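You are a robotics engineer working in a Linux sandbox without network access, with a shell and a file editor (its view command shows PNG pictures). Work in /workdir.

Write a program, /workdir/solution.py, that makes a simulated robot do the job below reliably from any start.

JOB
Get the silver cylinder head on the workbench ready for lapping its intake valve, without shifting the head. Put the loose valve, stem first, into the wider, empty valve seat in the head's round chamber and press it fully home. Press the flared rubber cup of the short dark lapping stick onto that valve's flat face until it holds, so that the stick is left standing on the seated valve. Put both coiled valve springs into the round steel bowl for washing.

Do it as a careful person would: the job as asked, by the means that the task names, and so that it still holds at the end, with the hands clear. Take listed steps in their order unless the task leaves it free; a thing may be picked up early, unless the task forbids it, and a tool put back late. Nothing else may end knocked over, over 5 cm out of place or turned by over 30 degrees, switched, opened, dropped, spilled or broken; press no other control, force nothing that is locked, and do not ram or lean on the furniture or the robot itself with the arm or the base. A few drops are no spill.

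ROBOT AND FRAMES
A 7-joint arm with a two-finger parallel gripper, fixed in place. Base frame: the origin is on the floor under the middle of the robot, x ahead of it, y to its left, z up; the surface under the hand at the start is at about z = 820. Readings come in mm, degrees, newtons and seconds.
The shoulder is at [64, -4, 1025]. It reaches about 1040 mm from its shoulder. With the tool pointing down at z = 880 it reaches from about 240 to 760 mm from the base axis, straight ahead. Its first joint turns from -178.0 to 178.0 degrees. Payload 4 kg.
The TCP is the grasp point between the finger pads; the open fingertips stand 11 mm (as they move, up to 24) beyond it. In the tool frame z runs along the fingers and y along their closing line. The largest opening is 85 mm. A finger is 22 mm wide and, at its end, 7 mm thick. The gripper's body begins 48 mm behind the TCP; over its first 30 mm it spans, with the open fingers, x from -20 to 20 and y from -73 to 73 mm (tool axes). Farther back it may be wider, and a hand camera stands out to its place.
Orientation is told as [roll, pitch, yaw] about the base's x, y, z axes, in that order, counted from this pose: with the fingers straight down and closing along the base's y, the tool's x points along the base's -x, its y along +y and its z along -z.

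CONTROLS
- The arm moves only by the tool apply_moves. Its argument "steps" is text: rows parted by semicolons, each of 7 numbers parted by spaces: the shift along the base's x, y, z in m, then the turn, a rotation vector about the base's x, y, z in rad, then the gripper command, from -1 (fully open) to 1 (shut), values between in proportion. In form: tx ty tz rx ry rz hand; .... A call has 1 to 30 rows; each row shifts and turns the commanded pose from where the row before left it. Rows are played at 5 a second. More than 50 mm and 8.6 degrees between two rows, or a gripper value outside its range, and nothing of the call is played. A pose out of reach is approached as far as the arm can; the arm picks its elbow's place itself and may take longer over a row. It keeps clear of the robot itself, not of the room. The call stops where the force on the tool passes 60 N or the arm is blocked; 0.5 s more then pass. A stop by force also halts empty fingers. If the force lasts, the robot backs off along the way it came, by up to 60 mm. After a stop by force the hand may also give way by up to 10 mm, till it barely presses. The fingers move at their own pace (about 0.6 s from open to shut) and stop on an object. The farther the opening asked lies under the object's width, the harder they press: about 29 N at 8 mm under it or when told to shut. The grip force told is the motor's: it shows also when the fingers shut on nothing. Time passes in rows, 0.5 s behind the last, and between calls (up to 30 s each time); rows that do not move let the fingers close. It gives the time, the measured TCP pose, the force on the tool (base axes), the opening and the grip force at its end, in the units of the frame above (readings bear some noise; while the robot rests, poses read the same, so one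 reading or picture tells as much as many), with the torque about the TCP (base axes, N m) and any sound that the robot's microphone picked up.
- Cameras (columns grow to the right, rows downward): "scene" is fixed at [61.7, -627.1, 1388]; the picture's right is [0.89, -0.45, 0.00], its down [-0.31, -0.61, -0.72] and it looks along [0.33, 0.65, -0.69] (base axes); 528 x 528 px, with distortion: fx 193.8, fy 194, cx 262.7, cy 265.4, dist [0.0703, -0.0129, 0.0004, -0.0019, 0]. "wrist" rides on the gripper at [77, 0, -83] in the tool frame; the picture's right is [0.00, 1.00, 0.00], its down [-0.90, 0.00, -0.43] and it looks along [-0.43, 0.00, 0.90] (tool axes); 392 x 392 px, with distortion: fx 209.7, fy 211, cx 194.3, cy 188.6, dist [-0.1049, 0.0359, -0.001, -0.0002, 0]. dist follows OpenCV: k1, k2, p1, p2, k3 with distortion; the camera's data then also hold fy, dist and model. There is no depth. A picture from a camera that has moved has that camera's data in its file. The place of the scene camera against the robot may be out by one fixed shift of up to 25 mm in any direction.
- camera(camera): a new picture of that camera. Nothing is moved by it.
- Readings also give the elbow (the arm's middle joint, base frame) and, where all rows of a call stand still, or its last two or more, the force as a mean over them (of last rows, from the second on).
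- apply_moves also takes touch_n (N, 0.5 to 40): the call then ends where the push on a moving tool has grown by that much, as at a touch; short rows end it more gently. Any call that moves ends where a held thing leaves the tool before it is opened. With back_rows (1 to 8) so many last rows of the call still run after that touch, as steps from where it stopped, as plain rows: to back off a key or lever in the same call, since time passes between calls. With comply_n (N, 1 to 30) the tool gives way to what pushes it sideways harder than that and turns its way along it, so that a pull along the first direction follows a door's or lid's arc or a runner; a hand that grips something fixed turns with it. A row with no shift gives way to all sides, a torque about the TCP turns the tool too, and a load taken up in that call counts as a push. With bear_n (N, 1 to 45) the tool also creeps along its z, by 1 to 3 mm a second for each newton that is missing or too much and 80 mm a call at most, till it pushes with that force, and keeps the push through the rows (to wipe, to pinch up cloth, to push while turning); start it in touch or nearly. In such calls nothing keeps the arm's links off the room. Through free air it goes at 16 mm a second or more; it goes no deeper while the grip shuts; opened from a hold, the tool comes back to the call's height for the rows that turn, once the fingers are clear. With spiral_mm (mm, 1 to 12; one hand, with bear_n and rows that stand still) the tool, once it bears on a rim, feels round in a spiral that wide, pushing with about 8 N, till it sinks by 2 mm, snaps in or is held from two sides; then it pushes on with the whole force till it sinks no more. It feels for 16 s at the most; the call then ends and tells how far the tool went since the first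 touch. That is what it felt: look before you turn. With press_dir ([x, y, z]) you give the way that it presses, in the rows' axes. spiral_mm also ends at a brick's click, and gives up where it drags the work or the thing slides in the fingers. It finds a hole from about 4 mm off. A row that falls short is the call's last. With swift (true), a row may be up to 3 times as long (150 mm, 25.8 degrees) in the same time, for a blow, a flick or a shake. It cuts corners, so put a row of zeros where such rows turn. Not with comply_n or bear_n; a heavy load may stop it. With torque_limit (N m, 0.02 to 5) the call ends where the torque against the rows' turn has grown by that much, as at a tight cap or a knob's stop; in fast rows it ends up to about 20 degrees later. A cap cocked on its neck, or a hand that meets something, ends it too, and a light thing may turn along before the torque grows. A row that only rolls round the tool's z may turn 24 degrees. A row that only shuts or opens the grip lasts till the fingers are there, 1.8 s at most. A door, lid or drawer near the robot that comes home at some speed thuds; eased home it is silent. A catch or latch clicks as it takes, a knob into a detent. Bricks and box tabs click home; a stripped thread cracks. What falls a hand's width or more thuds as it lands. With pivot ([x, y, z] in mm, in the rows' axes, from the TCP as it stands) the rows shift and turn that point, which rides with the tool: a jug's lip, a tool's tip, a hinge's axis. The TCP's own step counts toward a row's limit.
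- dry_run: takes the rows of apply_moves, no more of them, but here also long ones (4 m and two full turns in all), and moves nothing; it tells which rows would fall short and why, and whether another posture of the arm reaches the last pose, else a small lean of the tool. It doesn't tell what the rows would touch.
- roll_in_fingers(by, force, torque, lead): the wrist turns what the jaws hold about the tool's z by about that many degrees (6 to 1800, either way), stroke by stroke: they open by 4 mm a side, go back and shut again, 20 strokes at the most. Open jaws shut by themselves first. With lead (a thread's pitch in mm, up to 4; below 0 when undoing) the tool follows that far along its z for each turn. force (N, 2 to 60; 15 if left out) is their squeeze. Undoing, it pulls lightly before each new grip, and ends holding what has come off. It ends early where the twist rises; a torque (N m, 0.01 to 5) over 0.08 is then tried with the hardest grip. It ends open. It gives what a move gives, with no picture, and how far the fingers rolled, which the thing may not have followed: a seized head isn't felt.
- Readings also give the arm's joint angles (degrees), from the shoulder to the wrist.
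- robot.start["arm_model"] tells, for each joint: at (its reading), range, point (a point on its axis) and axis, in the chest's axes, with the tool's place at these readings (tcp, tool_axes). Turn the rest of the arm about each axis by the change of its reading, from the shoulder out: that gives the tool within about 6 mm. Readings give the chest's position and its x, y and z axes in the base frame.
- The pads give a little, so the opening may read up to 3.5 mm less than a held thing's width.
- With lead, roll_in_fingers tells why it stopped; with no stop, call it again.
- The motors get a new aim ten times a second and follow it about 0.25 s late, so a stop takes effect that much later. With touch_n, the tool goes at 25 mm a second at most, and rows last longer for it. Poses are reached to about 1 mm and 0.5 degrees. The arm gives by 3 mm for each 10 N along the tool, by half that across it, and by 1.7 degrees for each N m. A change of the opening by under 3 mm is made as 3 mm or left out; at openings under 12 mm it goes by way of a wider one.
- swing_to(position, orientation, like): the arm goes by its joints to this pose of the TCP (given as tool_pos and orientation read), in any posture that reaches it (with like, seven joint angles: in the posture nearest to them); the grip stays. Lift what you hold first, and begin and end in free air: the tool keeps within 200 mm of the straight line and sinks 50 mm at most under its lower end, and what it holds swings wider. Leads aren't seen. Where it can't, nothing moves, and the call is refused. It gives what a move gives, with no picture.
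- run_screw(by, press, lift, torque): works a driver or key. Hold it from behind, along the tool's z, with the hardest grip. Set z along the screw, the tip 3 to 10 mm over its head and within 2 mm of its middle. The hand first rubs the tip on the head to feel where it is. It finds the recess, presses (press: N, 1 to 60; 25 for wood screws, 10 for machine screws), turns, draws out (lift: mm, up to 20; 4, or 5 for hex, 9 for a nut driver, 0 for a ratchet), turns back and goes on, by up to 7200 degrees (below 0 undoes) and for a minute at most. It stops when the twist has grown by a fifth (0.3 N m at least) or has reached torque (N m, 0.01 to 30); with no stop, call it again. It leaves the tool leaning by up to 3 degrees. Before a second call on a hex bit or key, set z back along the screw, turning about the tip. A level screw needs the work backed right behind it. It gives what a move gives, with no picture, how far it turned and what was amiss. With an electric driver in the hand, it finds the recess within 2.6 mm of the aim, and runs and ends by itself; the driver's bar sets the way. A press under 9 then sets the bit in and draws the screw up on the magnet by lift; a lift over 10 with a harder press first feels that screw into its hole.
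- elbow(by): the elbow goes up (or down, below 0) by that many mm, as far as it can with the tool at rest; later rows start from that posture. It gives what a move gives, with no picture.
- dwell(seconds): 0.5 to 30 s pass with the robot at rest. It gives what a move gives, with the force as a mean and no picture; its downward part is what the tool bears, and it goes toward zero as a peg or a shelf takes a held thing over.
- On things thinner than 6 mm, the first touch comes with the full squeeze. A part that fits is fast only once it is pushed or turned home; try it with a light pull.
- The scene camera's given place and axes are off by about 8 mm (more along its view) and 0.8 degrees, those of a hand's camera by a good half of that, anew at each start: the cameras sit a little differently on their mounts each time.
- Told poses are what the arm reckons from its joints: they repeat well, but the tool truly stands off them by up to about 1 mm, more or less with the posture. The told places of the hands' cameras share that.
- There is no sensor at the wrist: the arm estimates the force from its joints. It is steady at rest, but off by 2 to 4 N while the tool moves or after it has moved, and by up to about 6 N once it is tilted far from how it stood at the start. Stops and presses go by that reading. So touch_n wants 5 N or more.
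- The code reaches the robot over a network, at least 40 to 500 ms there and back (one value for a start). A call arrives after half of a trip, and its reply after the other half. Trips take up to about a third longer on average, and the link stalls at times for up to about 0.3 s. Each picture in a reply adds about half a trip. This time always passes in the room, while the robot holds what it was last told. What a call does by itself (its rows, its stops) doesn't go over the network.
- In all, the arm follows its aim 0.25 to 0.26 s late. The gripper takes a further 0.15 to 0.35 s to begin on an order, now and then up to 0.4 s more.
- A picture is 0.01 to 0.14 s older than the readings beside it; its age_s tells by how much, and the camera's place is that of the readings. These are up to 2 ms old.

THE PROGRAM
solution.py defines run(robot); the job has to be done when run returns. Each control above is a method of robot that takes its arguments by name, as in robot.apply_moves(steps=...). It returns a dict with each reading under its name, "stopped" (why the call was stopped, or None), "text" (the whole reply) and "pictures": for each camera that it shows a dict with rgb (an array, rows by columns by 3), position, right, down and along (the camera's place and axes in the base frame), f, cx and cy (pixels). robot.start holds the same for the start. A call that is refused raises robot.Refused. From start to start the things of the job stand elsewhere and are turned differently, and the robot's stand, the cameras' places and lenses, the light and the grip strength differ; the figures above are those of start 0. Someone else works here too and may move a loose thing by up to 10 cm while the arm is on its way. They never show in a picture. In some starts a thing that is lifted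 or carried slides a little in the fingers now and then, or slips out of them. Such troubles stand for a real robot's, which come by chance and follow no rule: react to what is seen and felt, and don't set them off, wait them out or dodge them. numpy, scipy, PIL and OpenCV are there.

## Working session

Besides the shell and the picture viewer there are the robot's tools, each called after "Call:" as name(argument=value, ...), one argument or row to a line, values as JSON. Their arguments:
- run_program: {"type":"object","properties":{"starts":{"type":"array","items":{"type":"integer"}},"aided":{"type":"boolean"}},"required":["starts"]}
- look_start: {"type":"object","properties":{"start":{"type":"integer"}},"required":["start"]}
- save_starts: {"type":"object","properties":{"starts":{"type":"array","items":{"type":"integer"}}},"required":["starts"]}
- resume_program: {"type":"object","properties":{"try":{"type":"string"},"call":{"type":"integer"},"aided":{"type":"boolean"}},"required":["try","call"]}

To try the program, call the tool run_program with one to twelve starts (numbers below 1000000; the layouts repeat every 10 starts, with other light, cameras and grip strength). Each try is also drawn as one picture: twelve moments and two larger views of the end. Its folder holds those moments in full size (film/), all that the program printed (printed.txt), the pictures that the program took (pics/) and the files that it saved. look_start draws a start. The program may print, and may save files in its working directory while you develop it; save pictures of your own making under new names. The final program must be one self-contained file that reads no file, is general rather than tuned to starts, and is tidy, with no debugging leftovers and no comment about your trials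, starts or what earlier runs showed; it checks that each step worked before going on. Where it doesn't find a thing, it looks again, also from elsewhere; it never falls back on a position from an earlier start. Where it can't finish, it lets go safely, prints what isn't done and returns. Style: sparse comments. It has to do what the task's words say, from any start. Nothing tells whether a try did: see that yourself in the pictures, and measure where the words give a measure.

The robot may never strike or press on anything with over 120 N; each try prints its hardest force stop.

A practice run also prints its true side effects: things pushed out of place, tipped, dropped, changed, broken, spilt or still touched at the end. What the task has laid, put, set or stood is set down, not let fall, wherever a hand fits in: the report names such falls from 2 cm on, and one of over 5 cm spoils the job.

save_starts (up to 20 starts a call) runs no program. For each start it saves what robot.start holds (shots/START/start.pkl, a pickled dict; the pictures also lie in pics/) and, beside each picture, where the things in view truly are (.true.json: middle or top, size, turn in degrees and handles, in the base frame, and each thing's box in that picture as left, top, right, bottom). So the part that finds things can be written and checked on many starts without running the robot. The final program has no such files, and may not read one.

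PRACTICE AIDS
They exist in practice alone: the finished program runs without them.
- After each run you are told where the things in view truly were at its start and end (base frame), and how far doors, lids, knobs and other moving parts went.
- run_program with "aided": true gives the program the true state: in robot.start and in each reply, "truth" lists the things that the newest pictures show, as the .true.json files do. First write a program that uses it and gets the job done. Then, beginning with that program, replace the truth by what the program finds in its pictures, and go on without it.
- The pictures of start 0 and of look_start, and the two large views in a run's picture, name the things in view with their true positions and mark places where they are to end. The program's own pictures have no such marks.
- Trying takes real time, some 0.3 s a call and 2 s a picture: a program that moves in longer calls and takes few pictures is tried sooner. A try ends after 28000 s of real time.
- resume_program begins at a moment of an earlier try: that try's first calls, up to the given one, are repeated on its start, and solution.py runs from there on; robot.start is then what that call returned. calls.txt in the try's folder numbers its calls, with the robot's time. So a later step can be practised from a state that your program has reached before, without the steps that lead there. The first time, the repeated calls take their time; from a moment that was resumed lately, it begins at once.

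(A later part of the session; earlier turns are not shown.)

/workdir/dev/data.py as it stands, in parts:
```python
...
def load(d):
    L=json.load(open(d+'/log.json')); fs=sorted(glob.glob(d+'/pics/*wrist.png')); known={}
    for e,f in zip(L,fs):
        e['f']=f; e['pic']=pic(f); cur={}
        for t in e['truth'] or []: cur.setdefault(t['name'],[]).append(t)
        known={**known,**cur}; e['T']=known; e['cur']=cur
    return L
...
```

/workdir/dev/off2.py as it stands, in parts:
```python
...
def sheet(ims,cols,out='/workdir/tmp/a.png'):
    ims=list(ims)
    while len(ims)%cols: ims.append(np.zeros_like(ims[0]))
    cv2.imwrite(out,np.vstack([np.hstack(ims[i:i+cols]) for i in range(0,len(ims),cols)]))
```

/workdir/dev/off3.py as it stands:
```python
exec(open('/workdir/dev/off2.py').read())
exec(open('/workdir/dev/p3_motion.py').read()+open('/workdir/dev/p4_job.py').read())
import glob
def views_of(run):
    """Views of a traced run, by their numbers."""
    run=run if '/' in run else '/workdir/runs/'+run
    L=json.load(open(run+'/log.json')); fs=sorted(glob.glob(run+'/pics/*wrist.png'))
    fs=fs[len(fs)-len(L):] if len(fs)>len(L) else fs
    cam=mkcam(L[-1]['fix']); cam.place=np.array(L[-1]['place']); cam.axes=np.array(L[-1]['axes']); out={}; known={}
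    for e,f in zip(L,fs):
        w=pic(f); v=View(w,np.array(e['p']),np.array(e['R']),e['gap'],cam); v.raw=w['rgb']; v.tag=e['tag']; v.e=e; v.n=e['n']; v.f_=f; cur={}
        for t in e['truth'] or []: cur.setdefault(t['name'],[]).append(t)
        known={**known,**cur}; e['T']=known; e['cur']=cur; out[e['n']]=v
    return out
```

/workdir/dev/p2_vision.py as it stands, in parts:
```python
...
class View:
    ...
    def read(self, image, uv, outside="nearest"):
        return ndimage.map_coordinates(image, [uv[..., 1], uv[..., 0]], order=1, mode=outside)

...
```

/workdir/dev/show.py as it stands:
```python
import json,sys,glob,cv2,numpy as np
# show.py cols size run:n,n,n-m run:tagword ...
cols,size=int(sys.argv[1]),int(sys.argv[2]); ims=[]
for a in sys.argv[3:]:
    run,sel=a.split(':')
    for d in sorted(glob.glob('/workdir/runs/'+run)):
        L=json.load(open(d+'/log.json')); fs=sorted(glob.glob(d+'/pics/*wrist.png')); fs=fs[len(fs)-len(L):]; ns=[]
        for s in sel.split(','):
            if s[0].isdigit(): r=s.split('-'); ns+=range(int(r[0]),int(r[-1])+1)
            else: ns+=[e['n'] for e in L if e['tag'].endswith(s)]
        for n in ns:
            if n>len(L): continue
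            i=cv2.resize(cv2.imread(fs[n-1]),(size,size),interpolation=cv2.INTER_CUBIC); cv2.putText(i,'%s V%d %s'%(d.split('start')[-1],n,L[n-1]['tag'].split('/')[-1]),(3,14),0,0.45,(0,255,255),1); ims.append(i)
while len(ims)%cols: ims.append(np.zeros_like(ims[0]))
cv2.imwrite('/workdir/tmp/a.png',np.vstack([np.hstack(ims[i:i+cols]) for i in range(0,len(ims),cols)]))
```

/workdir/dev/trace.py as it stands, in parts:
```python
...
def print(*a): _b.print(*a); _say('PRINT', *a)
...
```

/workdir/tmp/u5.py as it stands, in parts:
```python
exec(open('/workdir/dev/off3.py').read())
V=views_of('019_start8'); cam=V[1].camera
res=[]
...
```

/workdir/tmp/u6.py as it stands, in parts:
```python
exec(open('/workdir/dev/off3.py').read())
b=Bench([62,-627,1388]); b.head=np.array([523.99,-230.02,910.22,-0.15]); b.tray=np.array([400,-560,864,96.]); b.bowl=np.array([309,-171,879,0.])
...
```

```bash
cd /workdir && for r in 42 44 45 49; do echo == $r; grep -A8 "FORCED" runs/021_start$r/trace.txt | grep -v "^--\|PRINT\|seat_is\|refit\|fetch\|seat_valve\|stand_stick\|wash_springs" | cut -c1-290;  python3 - <<EOF
import json
L=json.load(open('/workdir/runs/021_start$r/log.json')); last={}
for e in L:
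    for t in e['truth'] or []:
        if t['name'] in('oil can','funnel','steel valve tray','cylinder head'):
            if t['name'] in last and max(abs(a-b) for a,b in zip(last[t['name']][0],t['centre']))>2: print('MOVED',t['name'],last[t['name']],t['centre'],'V',e['n'],e['t'],e['tag'])
            last[t['name']]=(t['centre'],e['n'])
EOF
done
```

```text
== 42
  95.4   FORCED DROP valve [629.00, 180.90, 944.20]
 106.7   inspect valve [629.  180.9 944.2]
 117.0     = candidates valve [V14, V15] [629.   180.9  839.28] -> [<valve/L-8 [679.4  69.4 826.7 -41.3] 0.23 err[ 148.4 -128.6   -1.3]>, <valve/L-8 [575.7 170.4 826.7 -42.7] 0.22 err[ 44.7 -27.6  -1.3]>]
 117.0    = inspect -> []
 716.0    FORCED DROP spring [301.00, 74.40, 1006.40]
 725.1  look_into_bowl
 732.6    = bowl_in V105 [394.73 109.38 878.28  -0.  ] -> [396.79 110.03 878.28  -0.  ]
 732.6    = candidates spring [V104, V105] [396.79 110.03 878.28  -0.  ] -> [<spring/L0 [302.9  65.6 829.6 168.3] 0.73 err[ 0.9  0.6 -0.4]>, <spring/S [561.9 190.  837.3   0. ] 0.54 err[259.9 125.    7.3]>, <spring/S [265.3 -62.2 837.3   0. ] 0.43 err[ -36.7 -127.2    7.3]>]
 732.6   = look_into_bowl -> []
 732.6   inspect spring [ 301.    74.3 1006.4]
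MOVED oil can ([163.0, 304.0, 913.0], 41) [145.0, 307.0, 913.0] V 42 297.9 seat_valve/fetch/inspect
MOVED oil can ([144.0, 307.0, 913.0], 98) [130.0, 293.0, 913.0] V 99 665.8 wash_springs/look_into_bowl
MOVED steel valve tray ([679.0, -42.0, 842.0], 138) [660.0, -44.0, 842.0] V 139 1083.2 wash_springs/fetch/inspect
MOVED steel valve tray ([660.0, -44.0, 842.0], 143) [651.0, -46.0, 842.0] V 144 1142.0 wash_springs/fetch/inspect
== 44
  98.6   FORCED DROP valve [505.00, -293.20, 967.20]
 111.4   inspect valve [ 505.  -293.2  967.2]
 121.5     = candidates valve [V15, V16] [ 505.   -293.2   840.99] -> [<valve/L-8 [ 465.3 -449.9  830.4   98.5] 0.16 err[ -26.7 -181.9  -23.6]>, <valve/L-8 [ 479.7 -434.8  828.4  -86.8] 0.13 err[ -12.3 -166.8  -25.6]>, <valve/L-8 [ 476.2 -385.5  828.4  -88.3] 0.13 err[ -15.8 -117.5  -25.6]
 121.5    = inspect -> []
 561.5    FORCED DROP spring [229.90, -109.00, 996.90]
 570.3  look_into_bowl
 576.5    = bowl_in V87 [ 318.41 -164.88  879.99    0.  ] -> [ 319.51 -165.43  879.99   -0.  ]
 576.5    = candidates spring [V86, V87] [ 319.51 -165.43  879.99   -0.  ] -> [<spring/L0 [ 259.6 -143.1  831.3   69.2] 0.42 err[ 22.6 -53.1   1.3]>, <spring/L0 [ 257.7 -181.5  831.3  105. ] 0.41 err[ 20.7 -91.5   1.3]>, <spring/L0 [ 284.3 -219.5  831.3  150. ] 0.40 err[  47.3 -129.5    1.
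 576.5   = look_into_bowl -> []
 576.5   inspect spring [ 229.9 -109.   996.9]
MOVED oil can ([280.0, 100.0, 913.0], 43) [358.0, 43.0, 913.0] V 44 295.4 seat_valve/seat_is_filled
MOVED oil can ([358.0, 43.0, 913.0], 60) [360.0, 32.0, 913.0] V 62 403.9 seat_valve/fetch/inspect
MOVED oil can ([360.0, 32.0, 913.0], 79) [359.0, 27.0, 913.0] V 81 514.4 wash_springs/look_into_bowl
== 45
  91.3   FORCED DROP valve [515.60, -304.40, 952.70]
 102.6   inspect valve [ 515.6 -304.4  952.7]
 111.6     = candidates valve [V15, V16] [ 515.6  -304.4   839.76] -> [<valve/L-8 [ 464.2 -461.   829.2   98.5] 0.17 err[ -40.8 -167.   -24.8]>, <valve/L-8 [ 476.7 -385.5  827.2  -90.1] 0.17 err[-28.3 -91.5 -26.8]>, <valve/L-8 [ 483.2 -323.5  827.2   86.9] -0.02 err[-21.8 -29.5 -26.8]>]
 111.6    = inspect -> []
 519.4    FORCED DROP spring [212.80, -165.40, 1001.80]
 527.7  look_into_bowl
 533.3    = bowl_in V89 [ 278.55 -232.44  878.76   -0.  ] -> [ 281.64 -233.87  878.76   -0.  ]
 533.3    = candidates spring [V88, V89] [ 281.64 -233.87  878.76   -0.  ] -> [<spring/L0 [ 163.5 -348.4  830.1   90. ] 0.57 err[ -52.5 -173.4   -7.9]>, <spring/S [ 457.9 -331.1  837.8    0. ] 0.47 err[ 67.9 238.9  -2.2]>, <spring/L0 [ 249.2 -290.   830.1  146.6] 0.44 err[  33.2 -115.    -
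 533.3   = look_into_bowl -> []
 533.3   inspect spring [ 212.8 -165.4 1001.8]
MOVED oil can ([280.0, 100.0, 913.0], 26) [262.0, 28.0, 910.0] V 28 184.3 seat_valve/fetch/inspect
MOVED funnel ([300.0, 310.0, 882.0], 28) [307.0, 339.0, 882.0] V 29 190.5 seat_valve/fetch/inspect
MOVED oil can ([262.0, 28.0, 910.0], 28) [246.0, 2.0, 913.0] V 29 190.5 seat_valve/fetch/inspect
== 49
  97.0   FORCED DROP valve [580.40, 189.00, 995.10]
 110.8   inspect valve [580.4 189.  995.1]
 119.3     = candidates valve [V15, V16] [580.4  189.   839.91] -> [<valve/L-8 [563.9 112.1 827.3   0.2] 0.42 err[-0.1  1.1 -0.7]>, <valve/L-8 [676.1  48.8 829.3 146.5] 0.22 err[112.1 -62.2   1.3]>, <valve/L-8 [645.8  48.  829.3 -41.1] 0.10 err[ 81.8 -63.    1.3]>]
 119.3    = inspect -> [<valve/L-8 [563.9 112.1 827.3   0.2] 0.42 err[-0.1  1.1 -0.7]>]
 276.8   FORCED DROP stick [746.50, 289.60, 980.10]
 282.1   inspect stick [746.5 289.6 980.1]
 290.0     = candidates stick [V27, V28] [746.5  289.6  839.91] -> [<stick/L2 [771.6 259.2 827.4 134.4] 0.26 err[-2.4 -2.8 -0.6]>, <stick/S [777.9 252.2 852.9   0. ] 0.16 err[ 3.9 -9.8 24.9]>]
 290.0    = inspect -> []
 290.0    = candidates stick [V1, V2, V3, V4, V5, V6] -> [<stick/S [763.4 295.9 852.9   0. ] 0.84 err[-10.6  33.9  24.9]>, <stick/L2 [ 154.8 -484.6  827.4   14.2] 0.43 err[-619.2 -746.6   -0.6]>, <stick/L2 [383.1 367.1 827.4 -50. ] 0.41 err[-390.9  105.1   -0.6]>]
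 290.0   inspect stick [763.42 295.9  852.91]
MOVED oil can ([163.0, 304.0, 913.0], 98) [154.0, 313.0, 913.0] V 99 760.2 stand_stick/fetch/inspect
```

```bash
cd /workdir && python3 dev/show.py 4 440 021_start42:14,15,105 021_start44:15,16 021_start45:15,16 021_start49:15,16,27,28,30; grep -n "inspect spring\|= inspect\|grasp\|fit " runs/021_start42/trace.txt | tail -22 | cut -c1-200
```

```text
229:1016.3    = grasp -> False
230:1016.3   inspect spring [298.94 530.8  837.28]
232:1026.8    = inspect -> []
234:1026.8   inspect spring [714.43 -91.76 839.28]
237:1051.0    = inspect -> [<spring/S [ 725.9 -145.7  839.3    0. ] 0.41 err[ 309.9 -266.7   -2.7]>]
238:1051.0   grasp <spring/S [ 725.9 -145.7  839.3    0. ] 0.41 err[ 309.9 -266.7   -2.7]>
239:1061.1    fit [V138] <spring/S [ 726.4 -145.5  839.3    0. ] 0.29 err[ 310.4 -266.5   -2.7]>
244:1078.7    = grasp -> False
245:1078.7   inspect spring [ 725.89 -145.74  839.28]
248:1088.9    = inspect -> []
250:1088.9   inspect spring [714.43 -91.76 839.28]
253:1111.8    = inspect -> [<spring/S [ 715.9 -142.9  839.3    0. ] 0.40 err[ 299.9 -263.9   -2.7]>]
254:1111.8   grasp <spring/S [ 715.9 -142.9  839.3    0. ] 0.40 err[ 299.9 -263.9   -2.7]>
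255:1122.0    fit [V143] <spring/S [ 714.6 -142.   839.3    0. ] 0.31 err[ 298.6 -263.    -2.7]>
260:1137.1    = grasp -> False
261:1137.1   inspect spring [ 715.88 -142.86  839.28]
264:1147.9    = inspect -> []
266:1147.9   inspect spring [714.43 -91.76 839.28]
269:1169.7    = inspect -> []
270:1169.7   inspect spring [680.8  -75.72 839.28]
273:1183.8    = inspect -> [<spring/S [ 664.2 -229.1  837.3    0. ] 0.41 err[ 248.2 -350.1   -4.7]>]
274:1183.8   inspect spring [ 664.18 -229.14  837.28]
```

View /workdir/tmp/a.png

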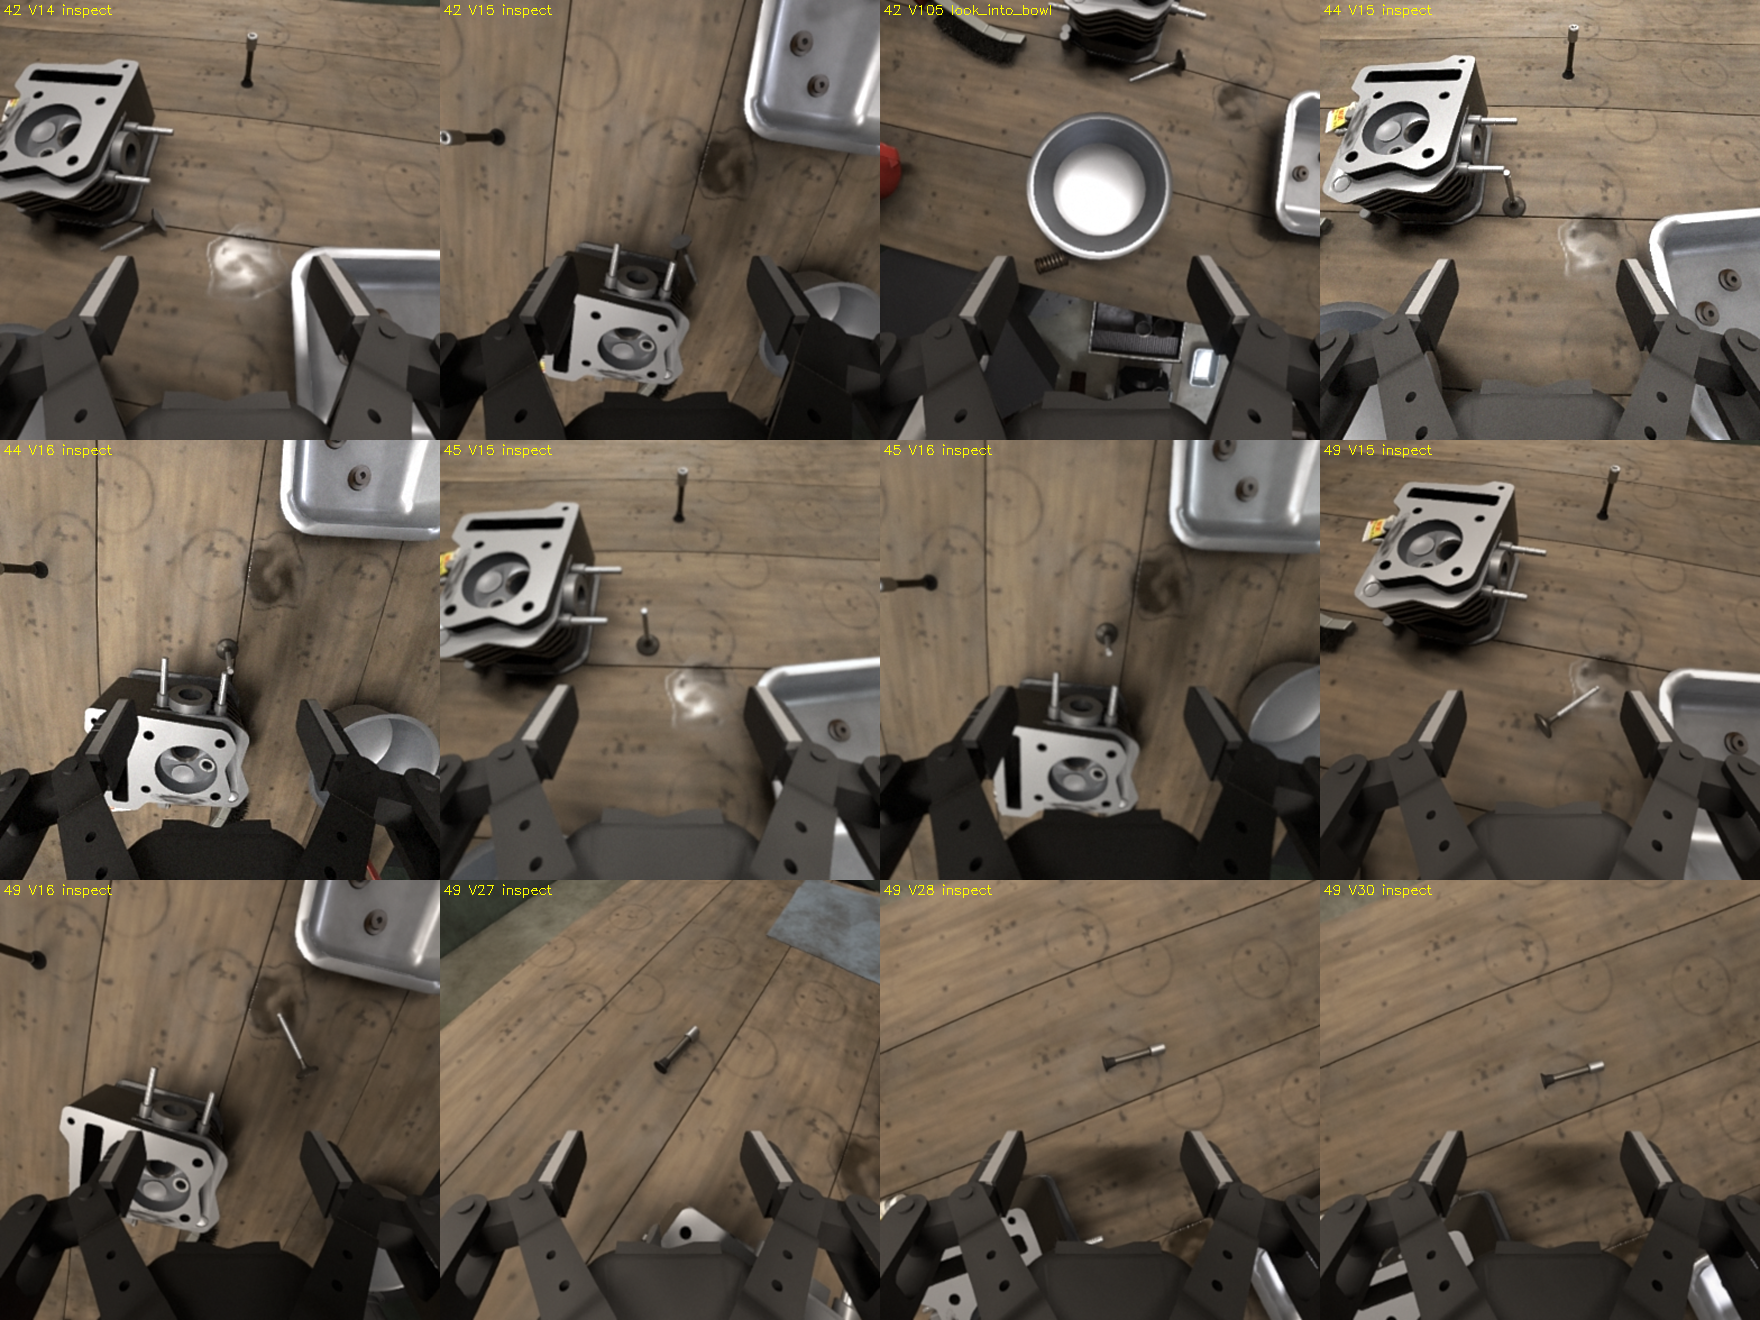

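```bash
cd /workdir && cat > tmp/u7.py <<'EOF'
exec(open('/workdir/dev/off3.py').read())
ims=[]
for run,ns in (('021_start42',(14,105,2)),('021_start44',(15,12)),('021_start49',(16,28)),('020_start43',(25,)),('019_start8',(30,13))):
    Vs=views_of(run)
    for n in ns:
        v=Vs[n]; rgb=cv2.GaussianBlur(v.raw.astype(np.float32),(0,0),0.8)
        t=np.log((rgb[...,2]+12)/(rgb[...,0]+12)); m=np.median(t[v.open>0])
        a=v.raw[...,::-1]; b=np.repeat(np.clip(90+(t-m)*350,0,255).astype(np.uint8)[...,None],3,2)
        ims.append(np.vstack([a[:290],b[:290]]))
sheet(ims,5)
EOF
python3 tmp/u7.py
```

```text
(no output)
```

View /workdir/tmp/a.png

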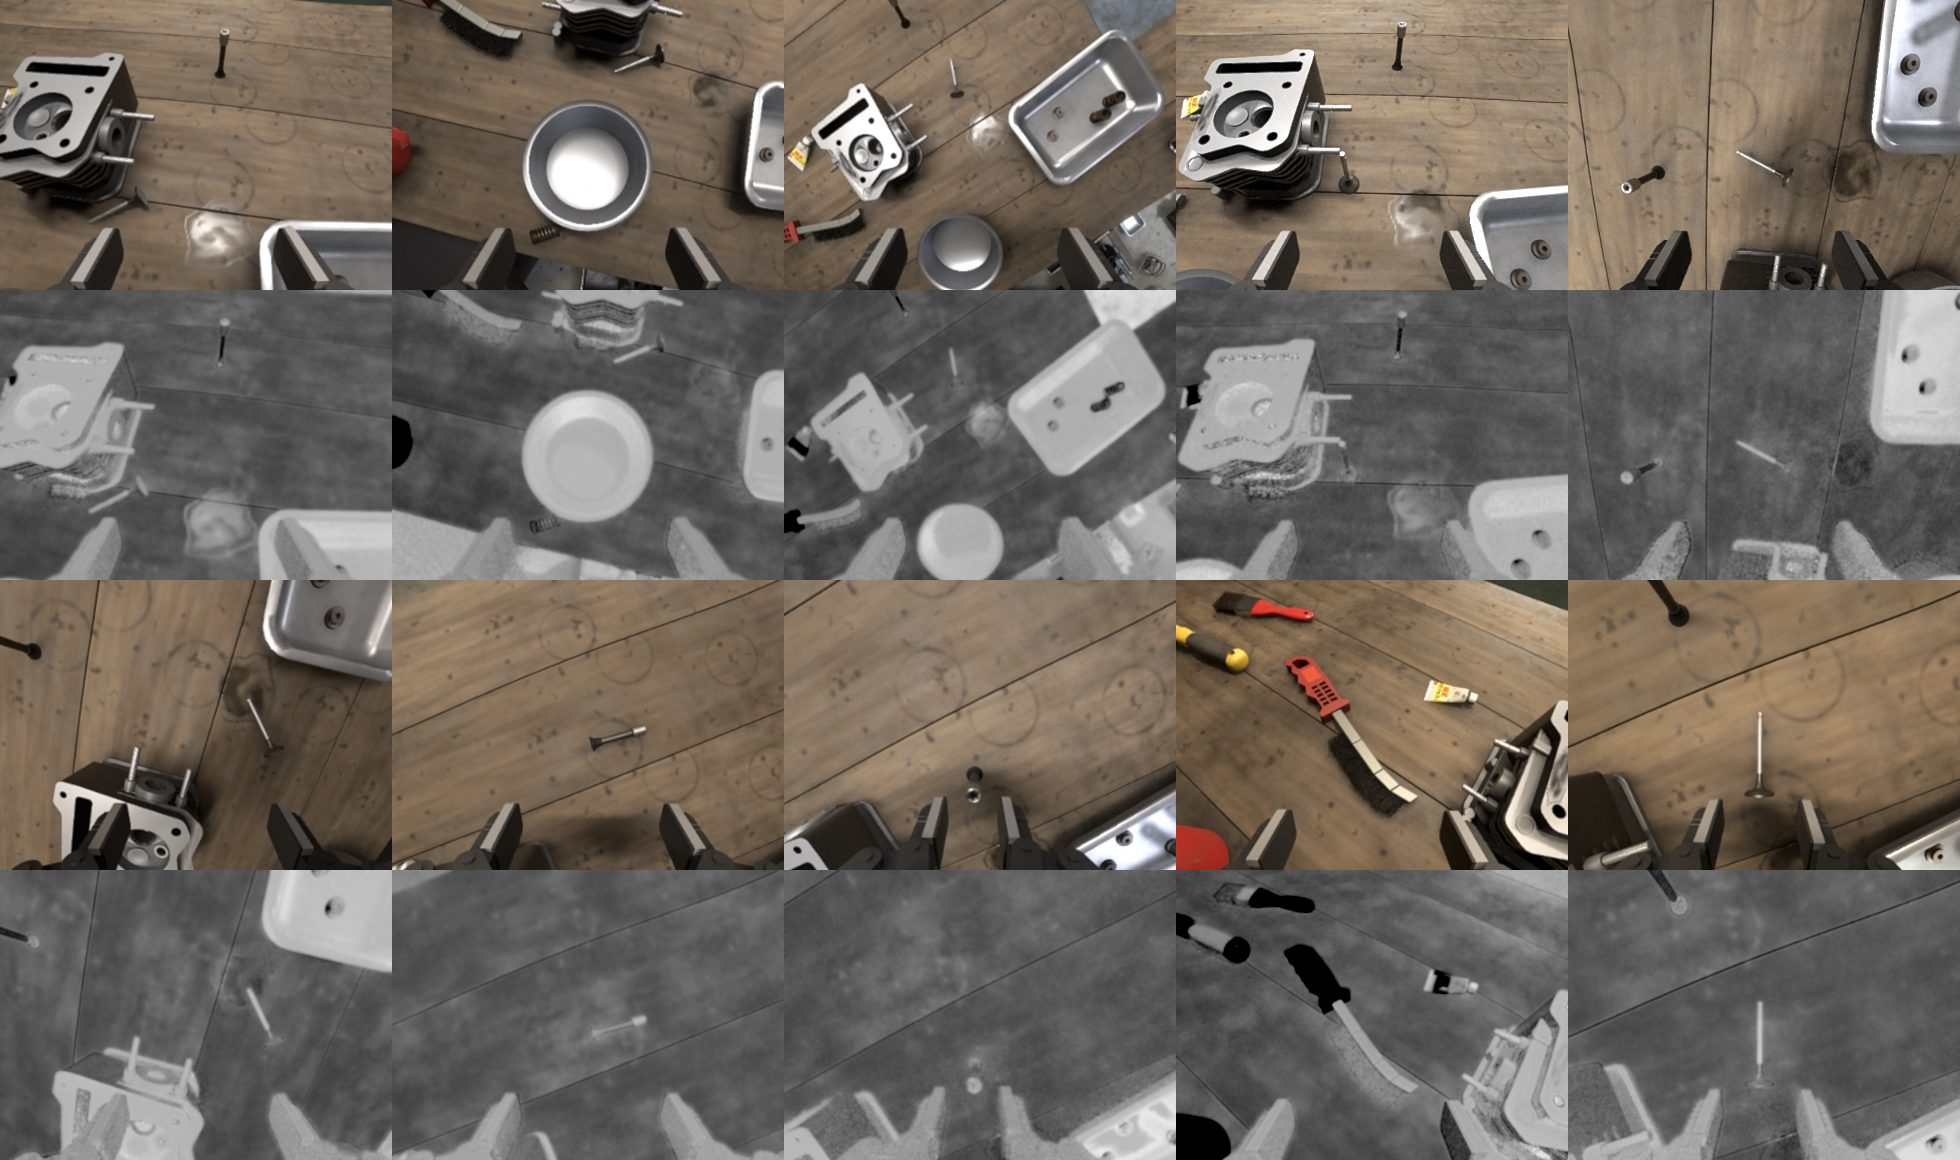

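```bash
cd /workdir && cat > tmp/u7.py <<'EOF'
exec(open('/workdir/dev/off3.py').read())
def fg(v,k=51):
    def excess(a,scale):
        u=np.clip(a*scale+128,0,255).astype(np.uint8); return a-(cv2.medianBlur(u,k)-128.0)/scale
    rgb=v.rgb
    tone=np.log((rgb.mean(2)+10)/90); tint=np.log((rgb[...,2]+12)/(rgb[...,0]+12))
    dark=-excess(tone,50); grey=excess(tint,150)
    return np.clip(np.maximum(dark,0)/0.55+np.maximum(grey,0)/0.24-0.3,0,1)
ims=[]
for run,ns in (('021_start42',(14,105,2)),('021_start44',(15,12)),('021_start49',(16,28)),('020_start43',(25,)),('019_start8',(30,13)),('020_start41',(32,33,36,46,27))):
    Vs=views_of(run)
    for n in ns:
        v=Vs[n]
        a=v.raw[...,::-1]; b=np.repeat((255*fg(v)).astype(np.uint8)[...,None],3,2)
        ims.append(np.vstack([a[:270],b[:270]]))
sheet(ims,5)
EOF
python3 tmp/u7.py
```

```text
(no output)
```

View /workdir/tmp/a.png

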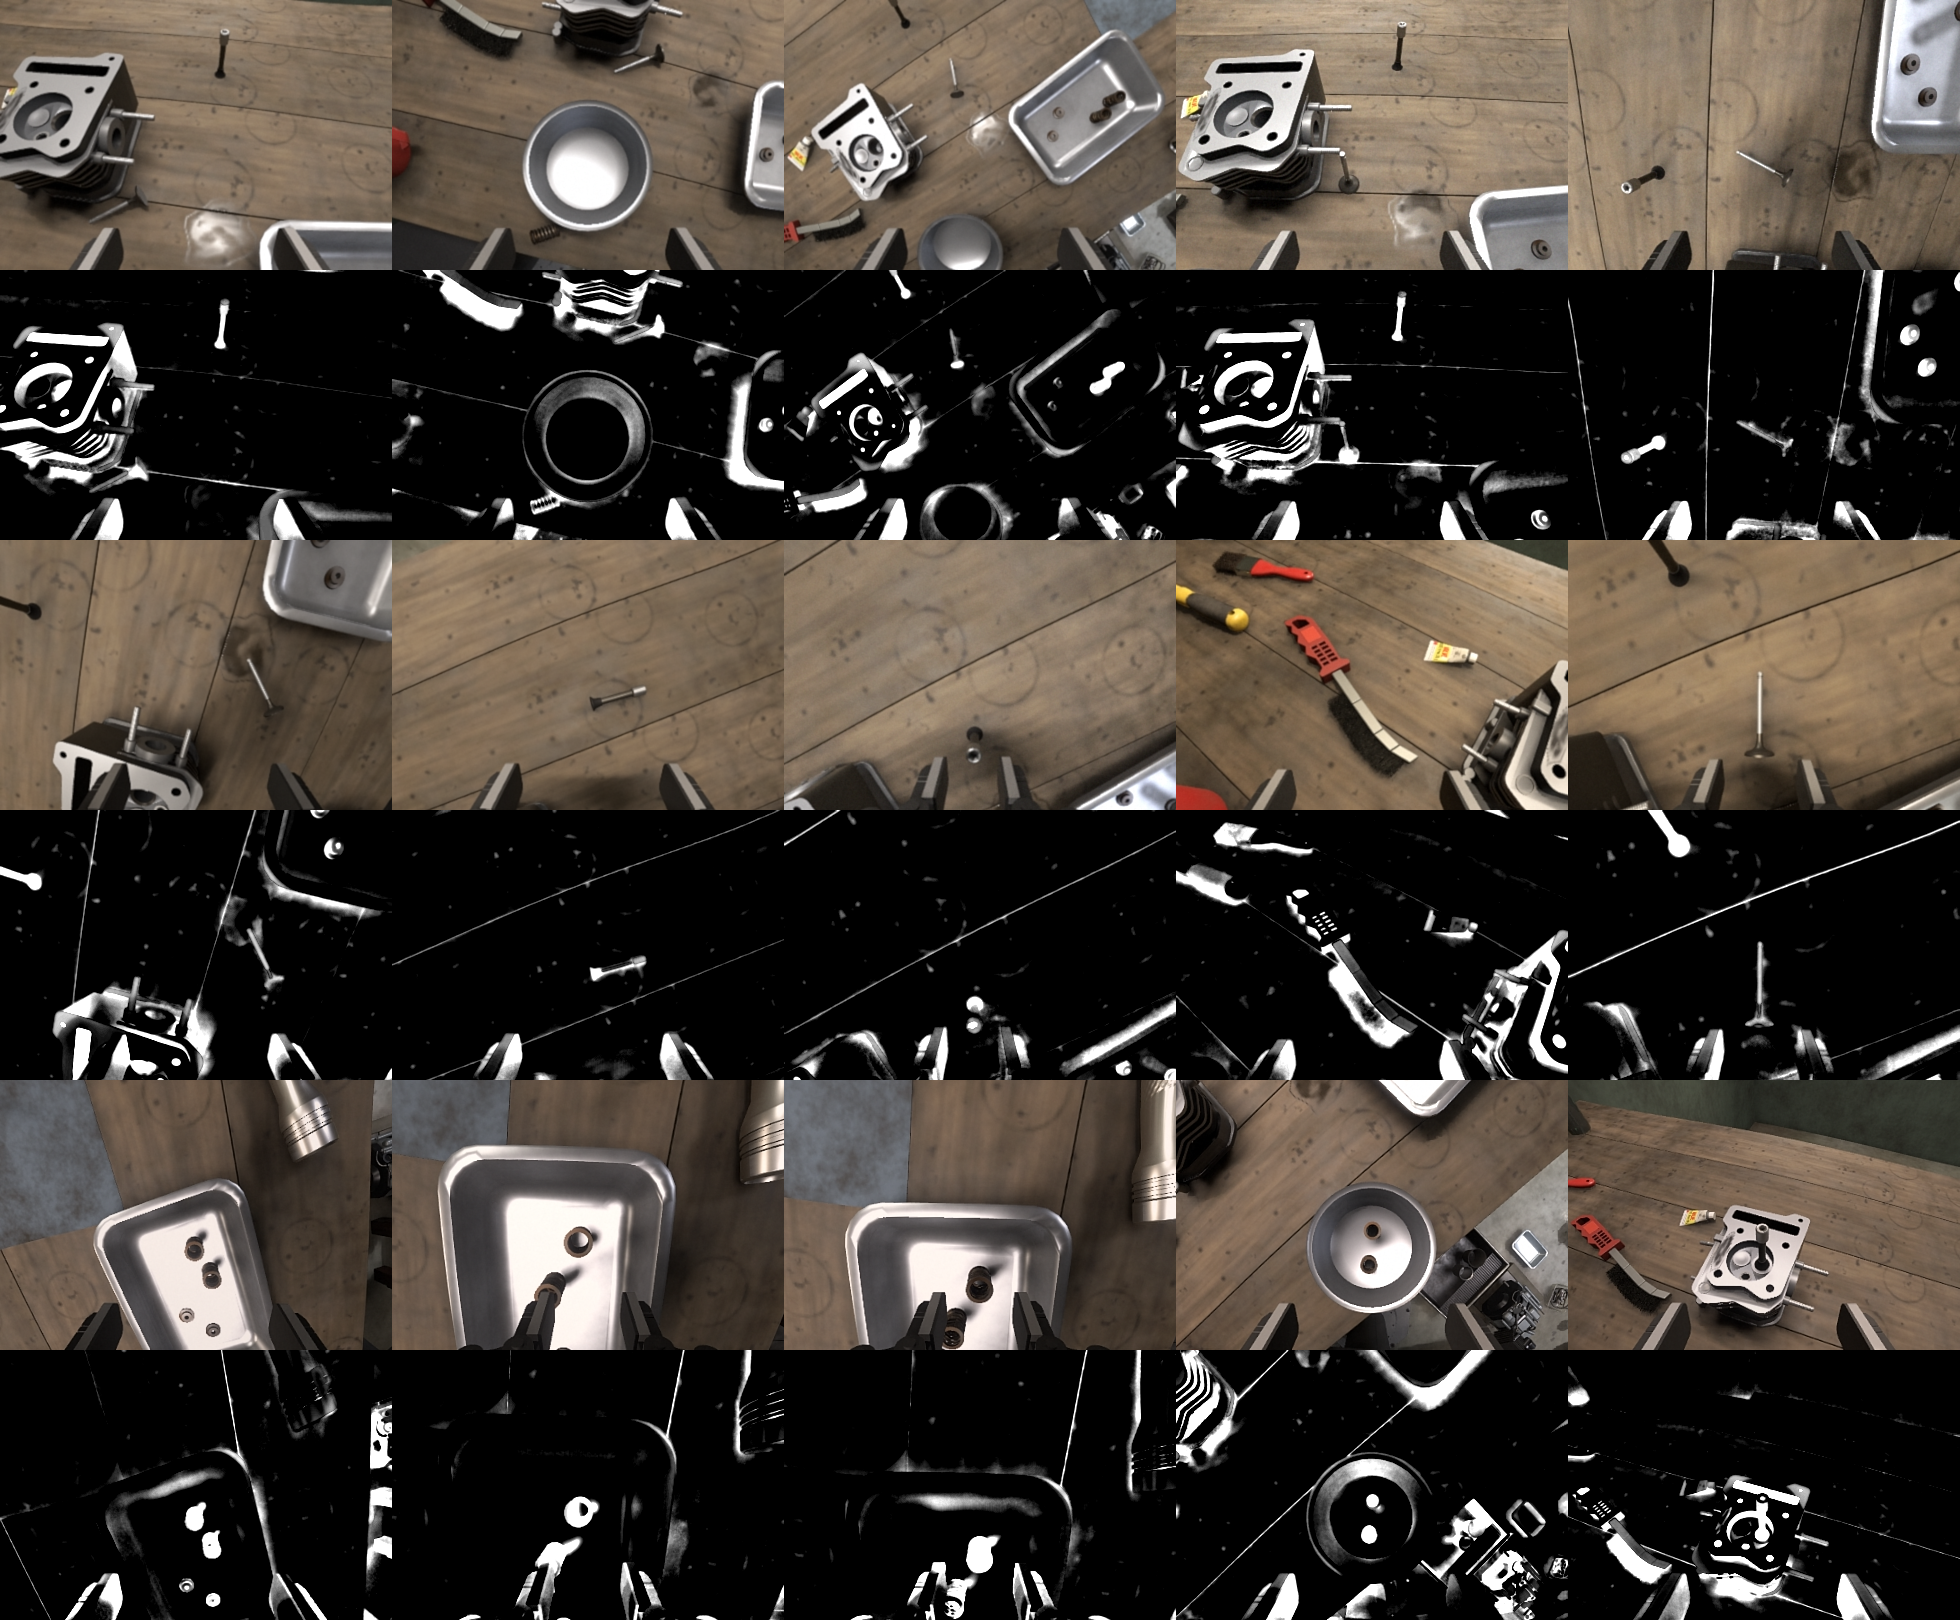

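```bash
cd /workdir; ls; ls dev runs | head -100; cat dev/build.sh; wc dev/p*.py
```

```text
dev
pics
runs
shots
solution.py
start0
tmp
dev:
base.py
build.sh
crop.py
data.py
dbg.py
edit.py
ex1.py
ex2.py
ex3.py
ex4.py
ex5.py
ex6.py
ex7.py
force.py
logview.py
off.py
off2.py
off3.py
p1_geometry.py
p2_vision.py
p3_motion.py
p4_job.py
sheet.py
show.py
tags.py
trace.py
v0.py
v0_old.py

runs:
002_start1
003_start8
004_start8
005_start8
006_start8
007_start8
008_start17
009_start8
010_start8
011_start8
012_start8
013_start8
014_start8
015_start8
016_start0
016_start3
017_start21
017_start22
017_start24
017_start25
017_start26
017_start27
017_start29
017_start33
018_start8
019_start8
020_start40
020_start41
020_start43
021_start42
021_start44
021_start45
021_start49
#!/bin/sh
cd /workdir; cat dev/p1_geometry.py dev/p2_vision.py dev/p3_motion.py dev/p4_job.py "$@" > solution.py; python3 -c "import ast;ast.parse(open('solution.py').read())"; python3 -m pyflakes solution.py 2>/dev/null | head; wc -l solution.py
  252  1613 11011 dev/p1_geometry.py
  249  1651 11825 dev/p2_vision.py
  173   921  7839 dev/p3_motion.py
  492  2810 23308 dev/p4_job.py
 1166  6995 53983 total
```

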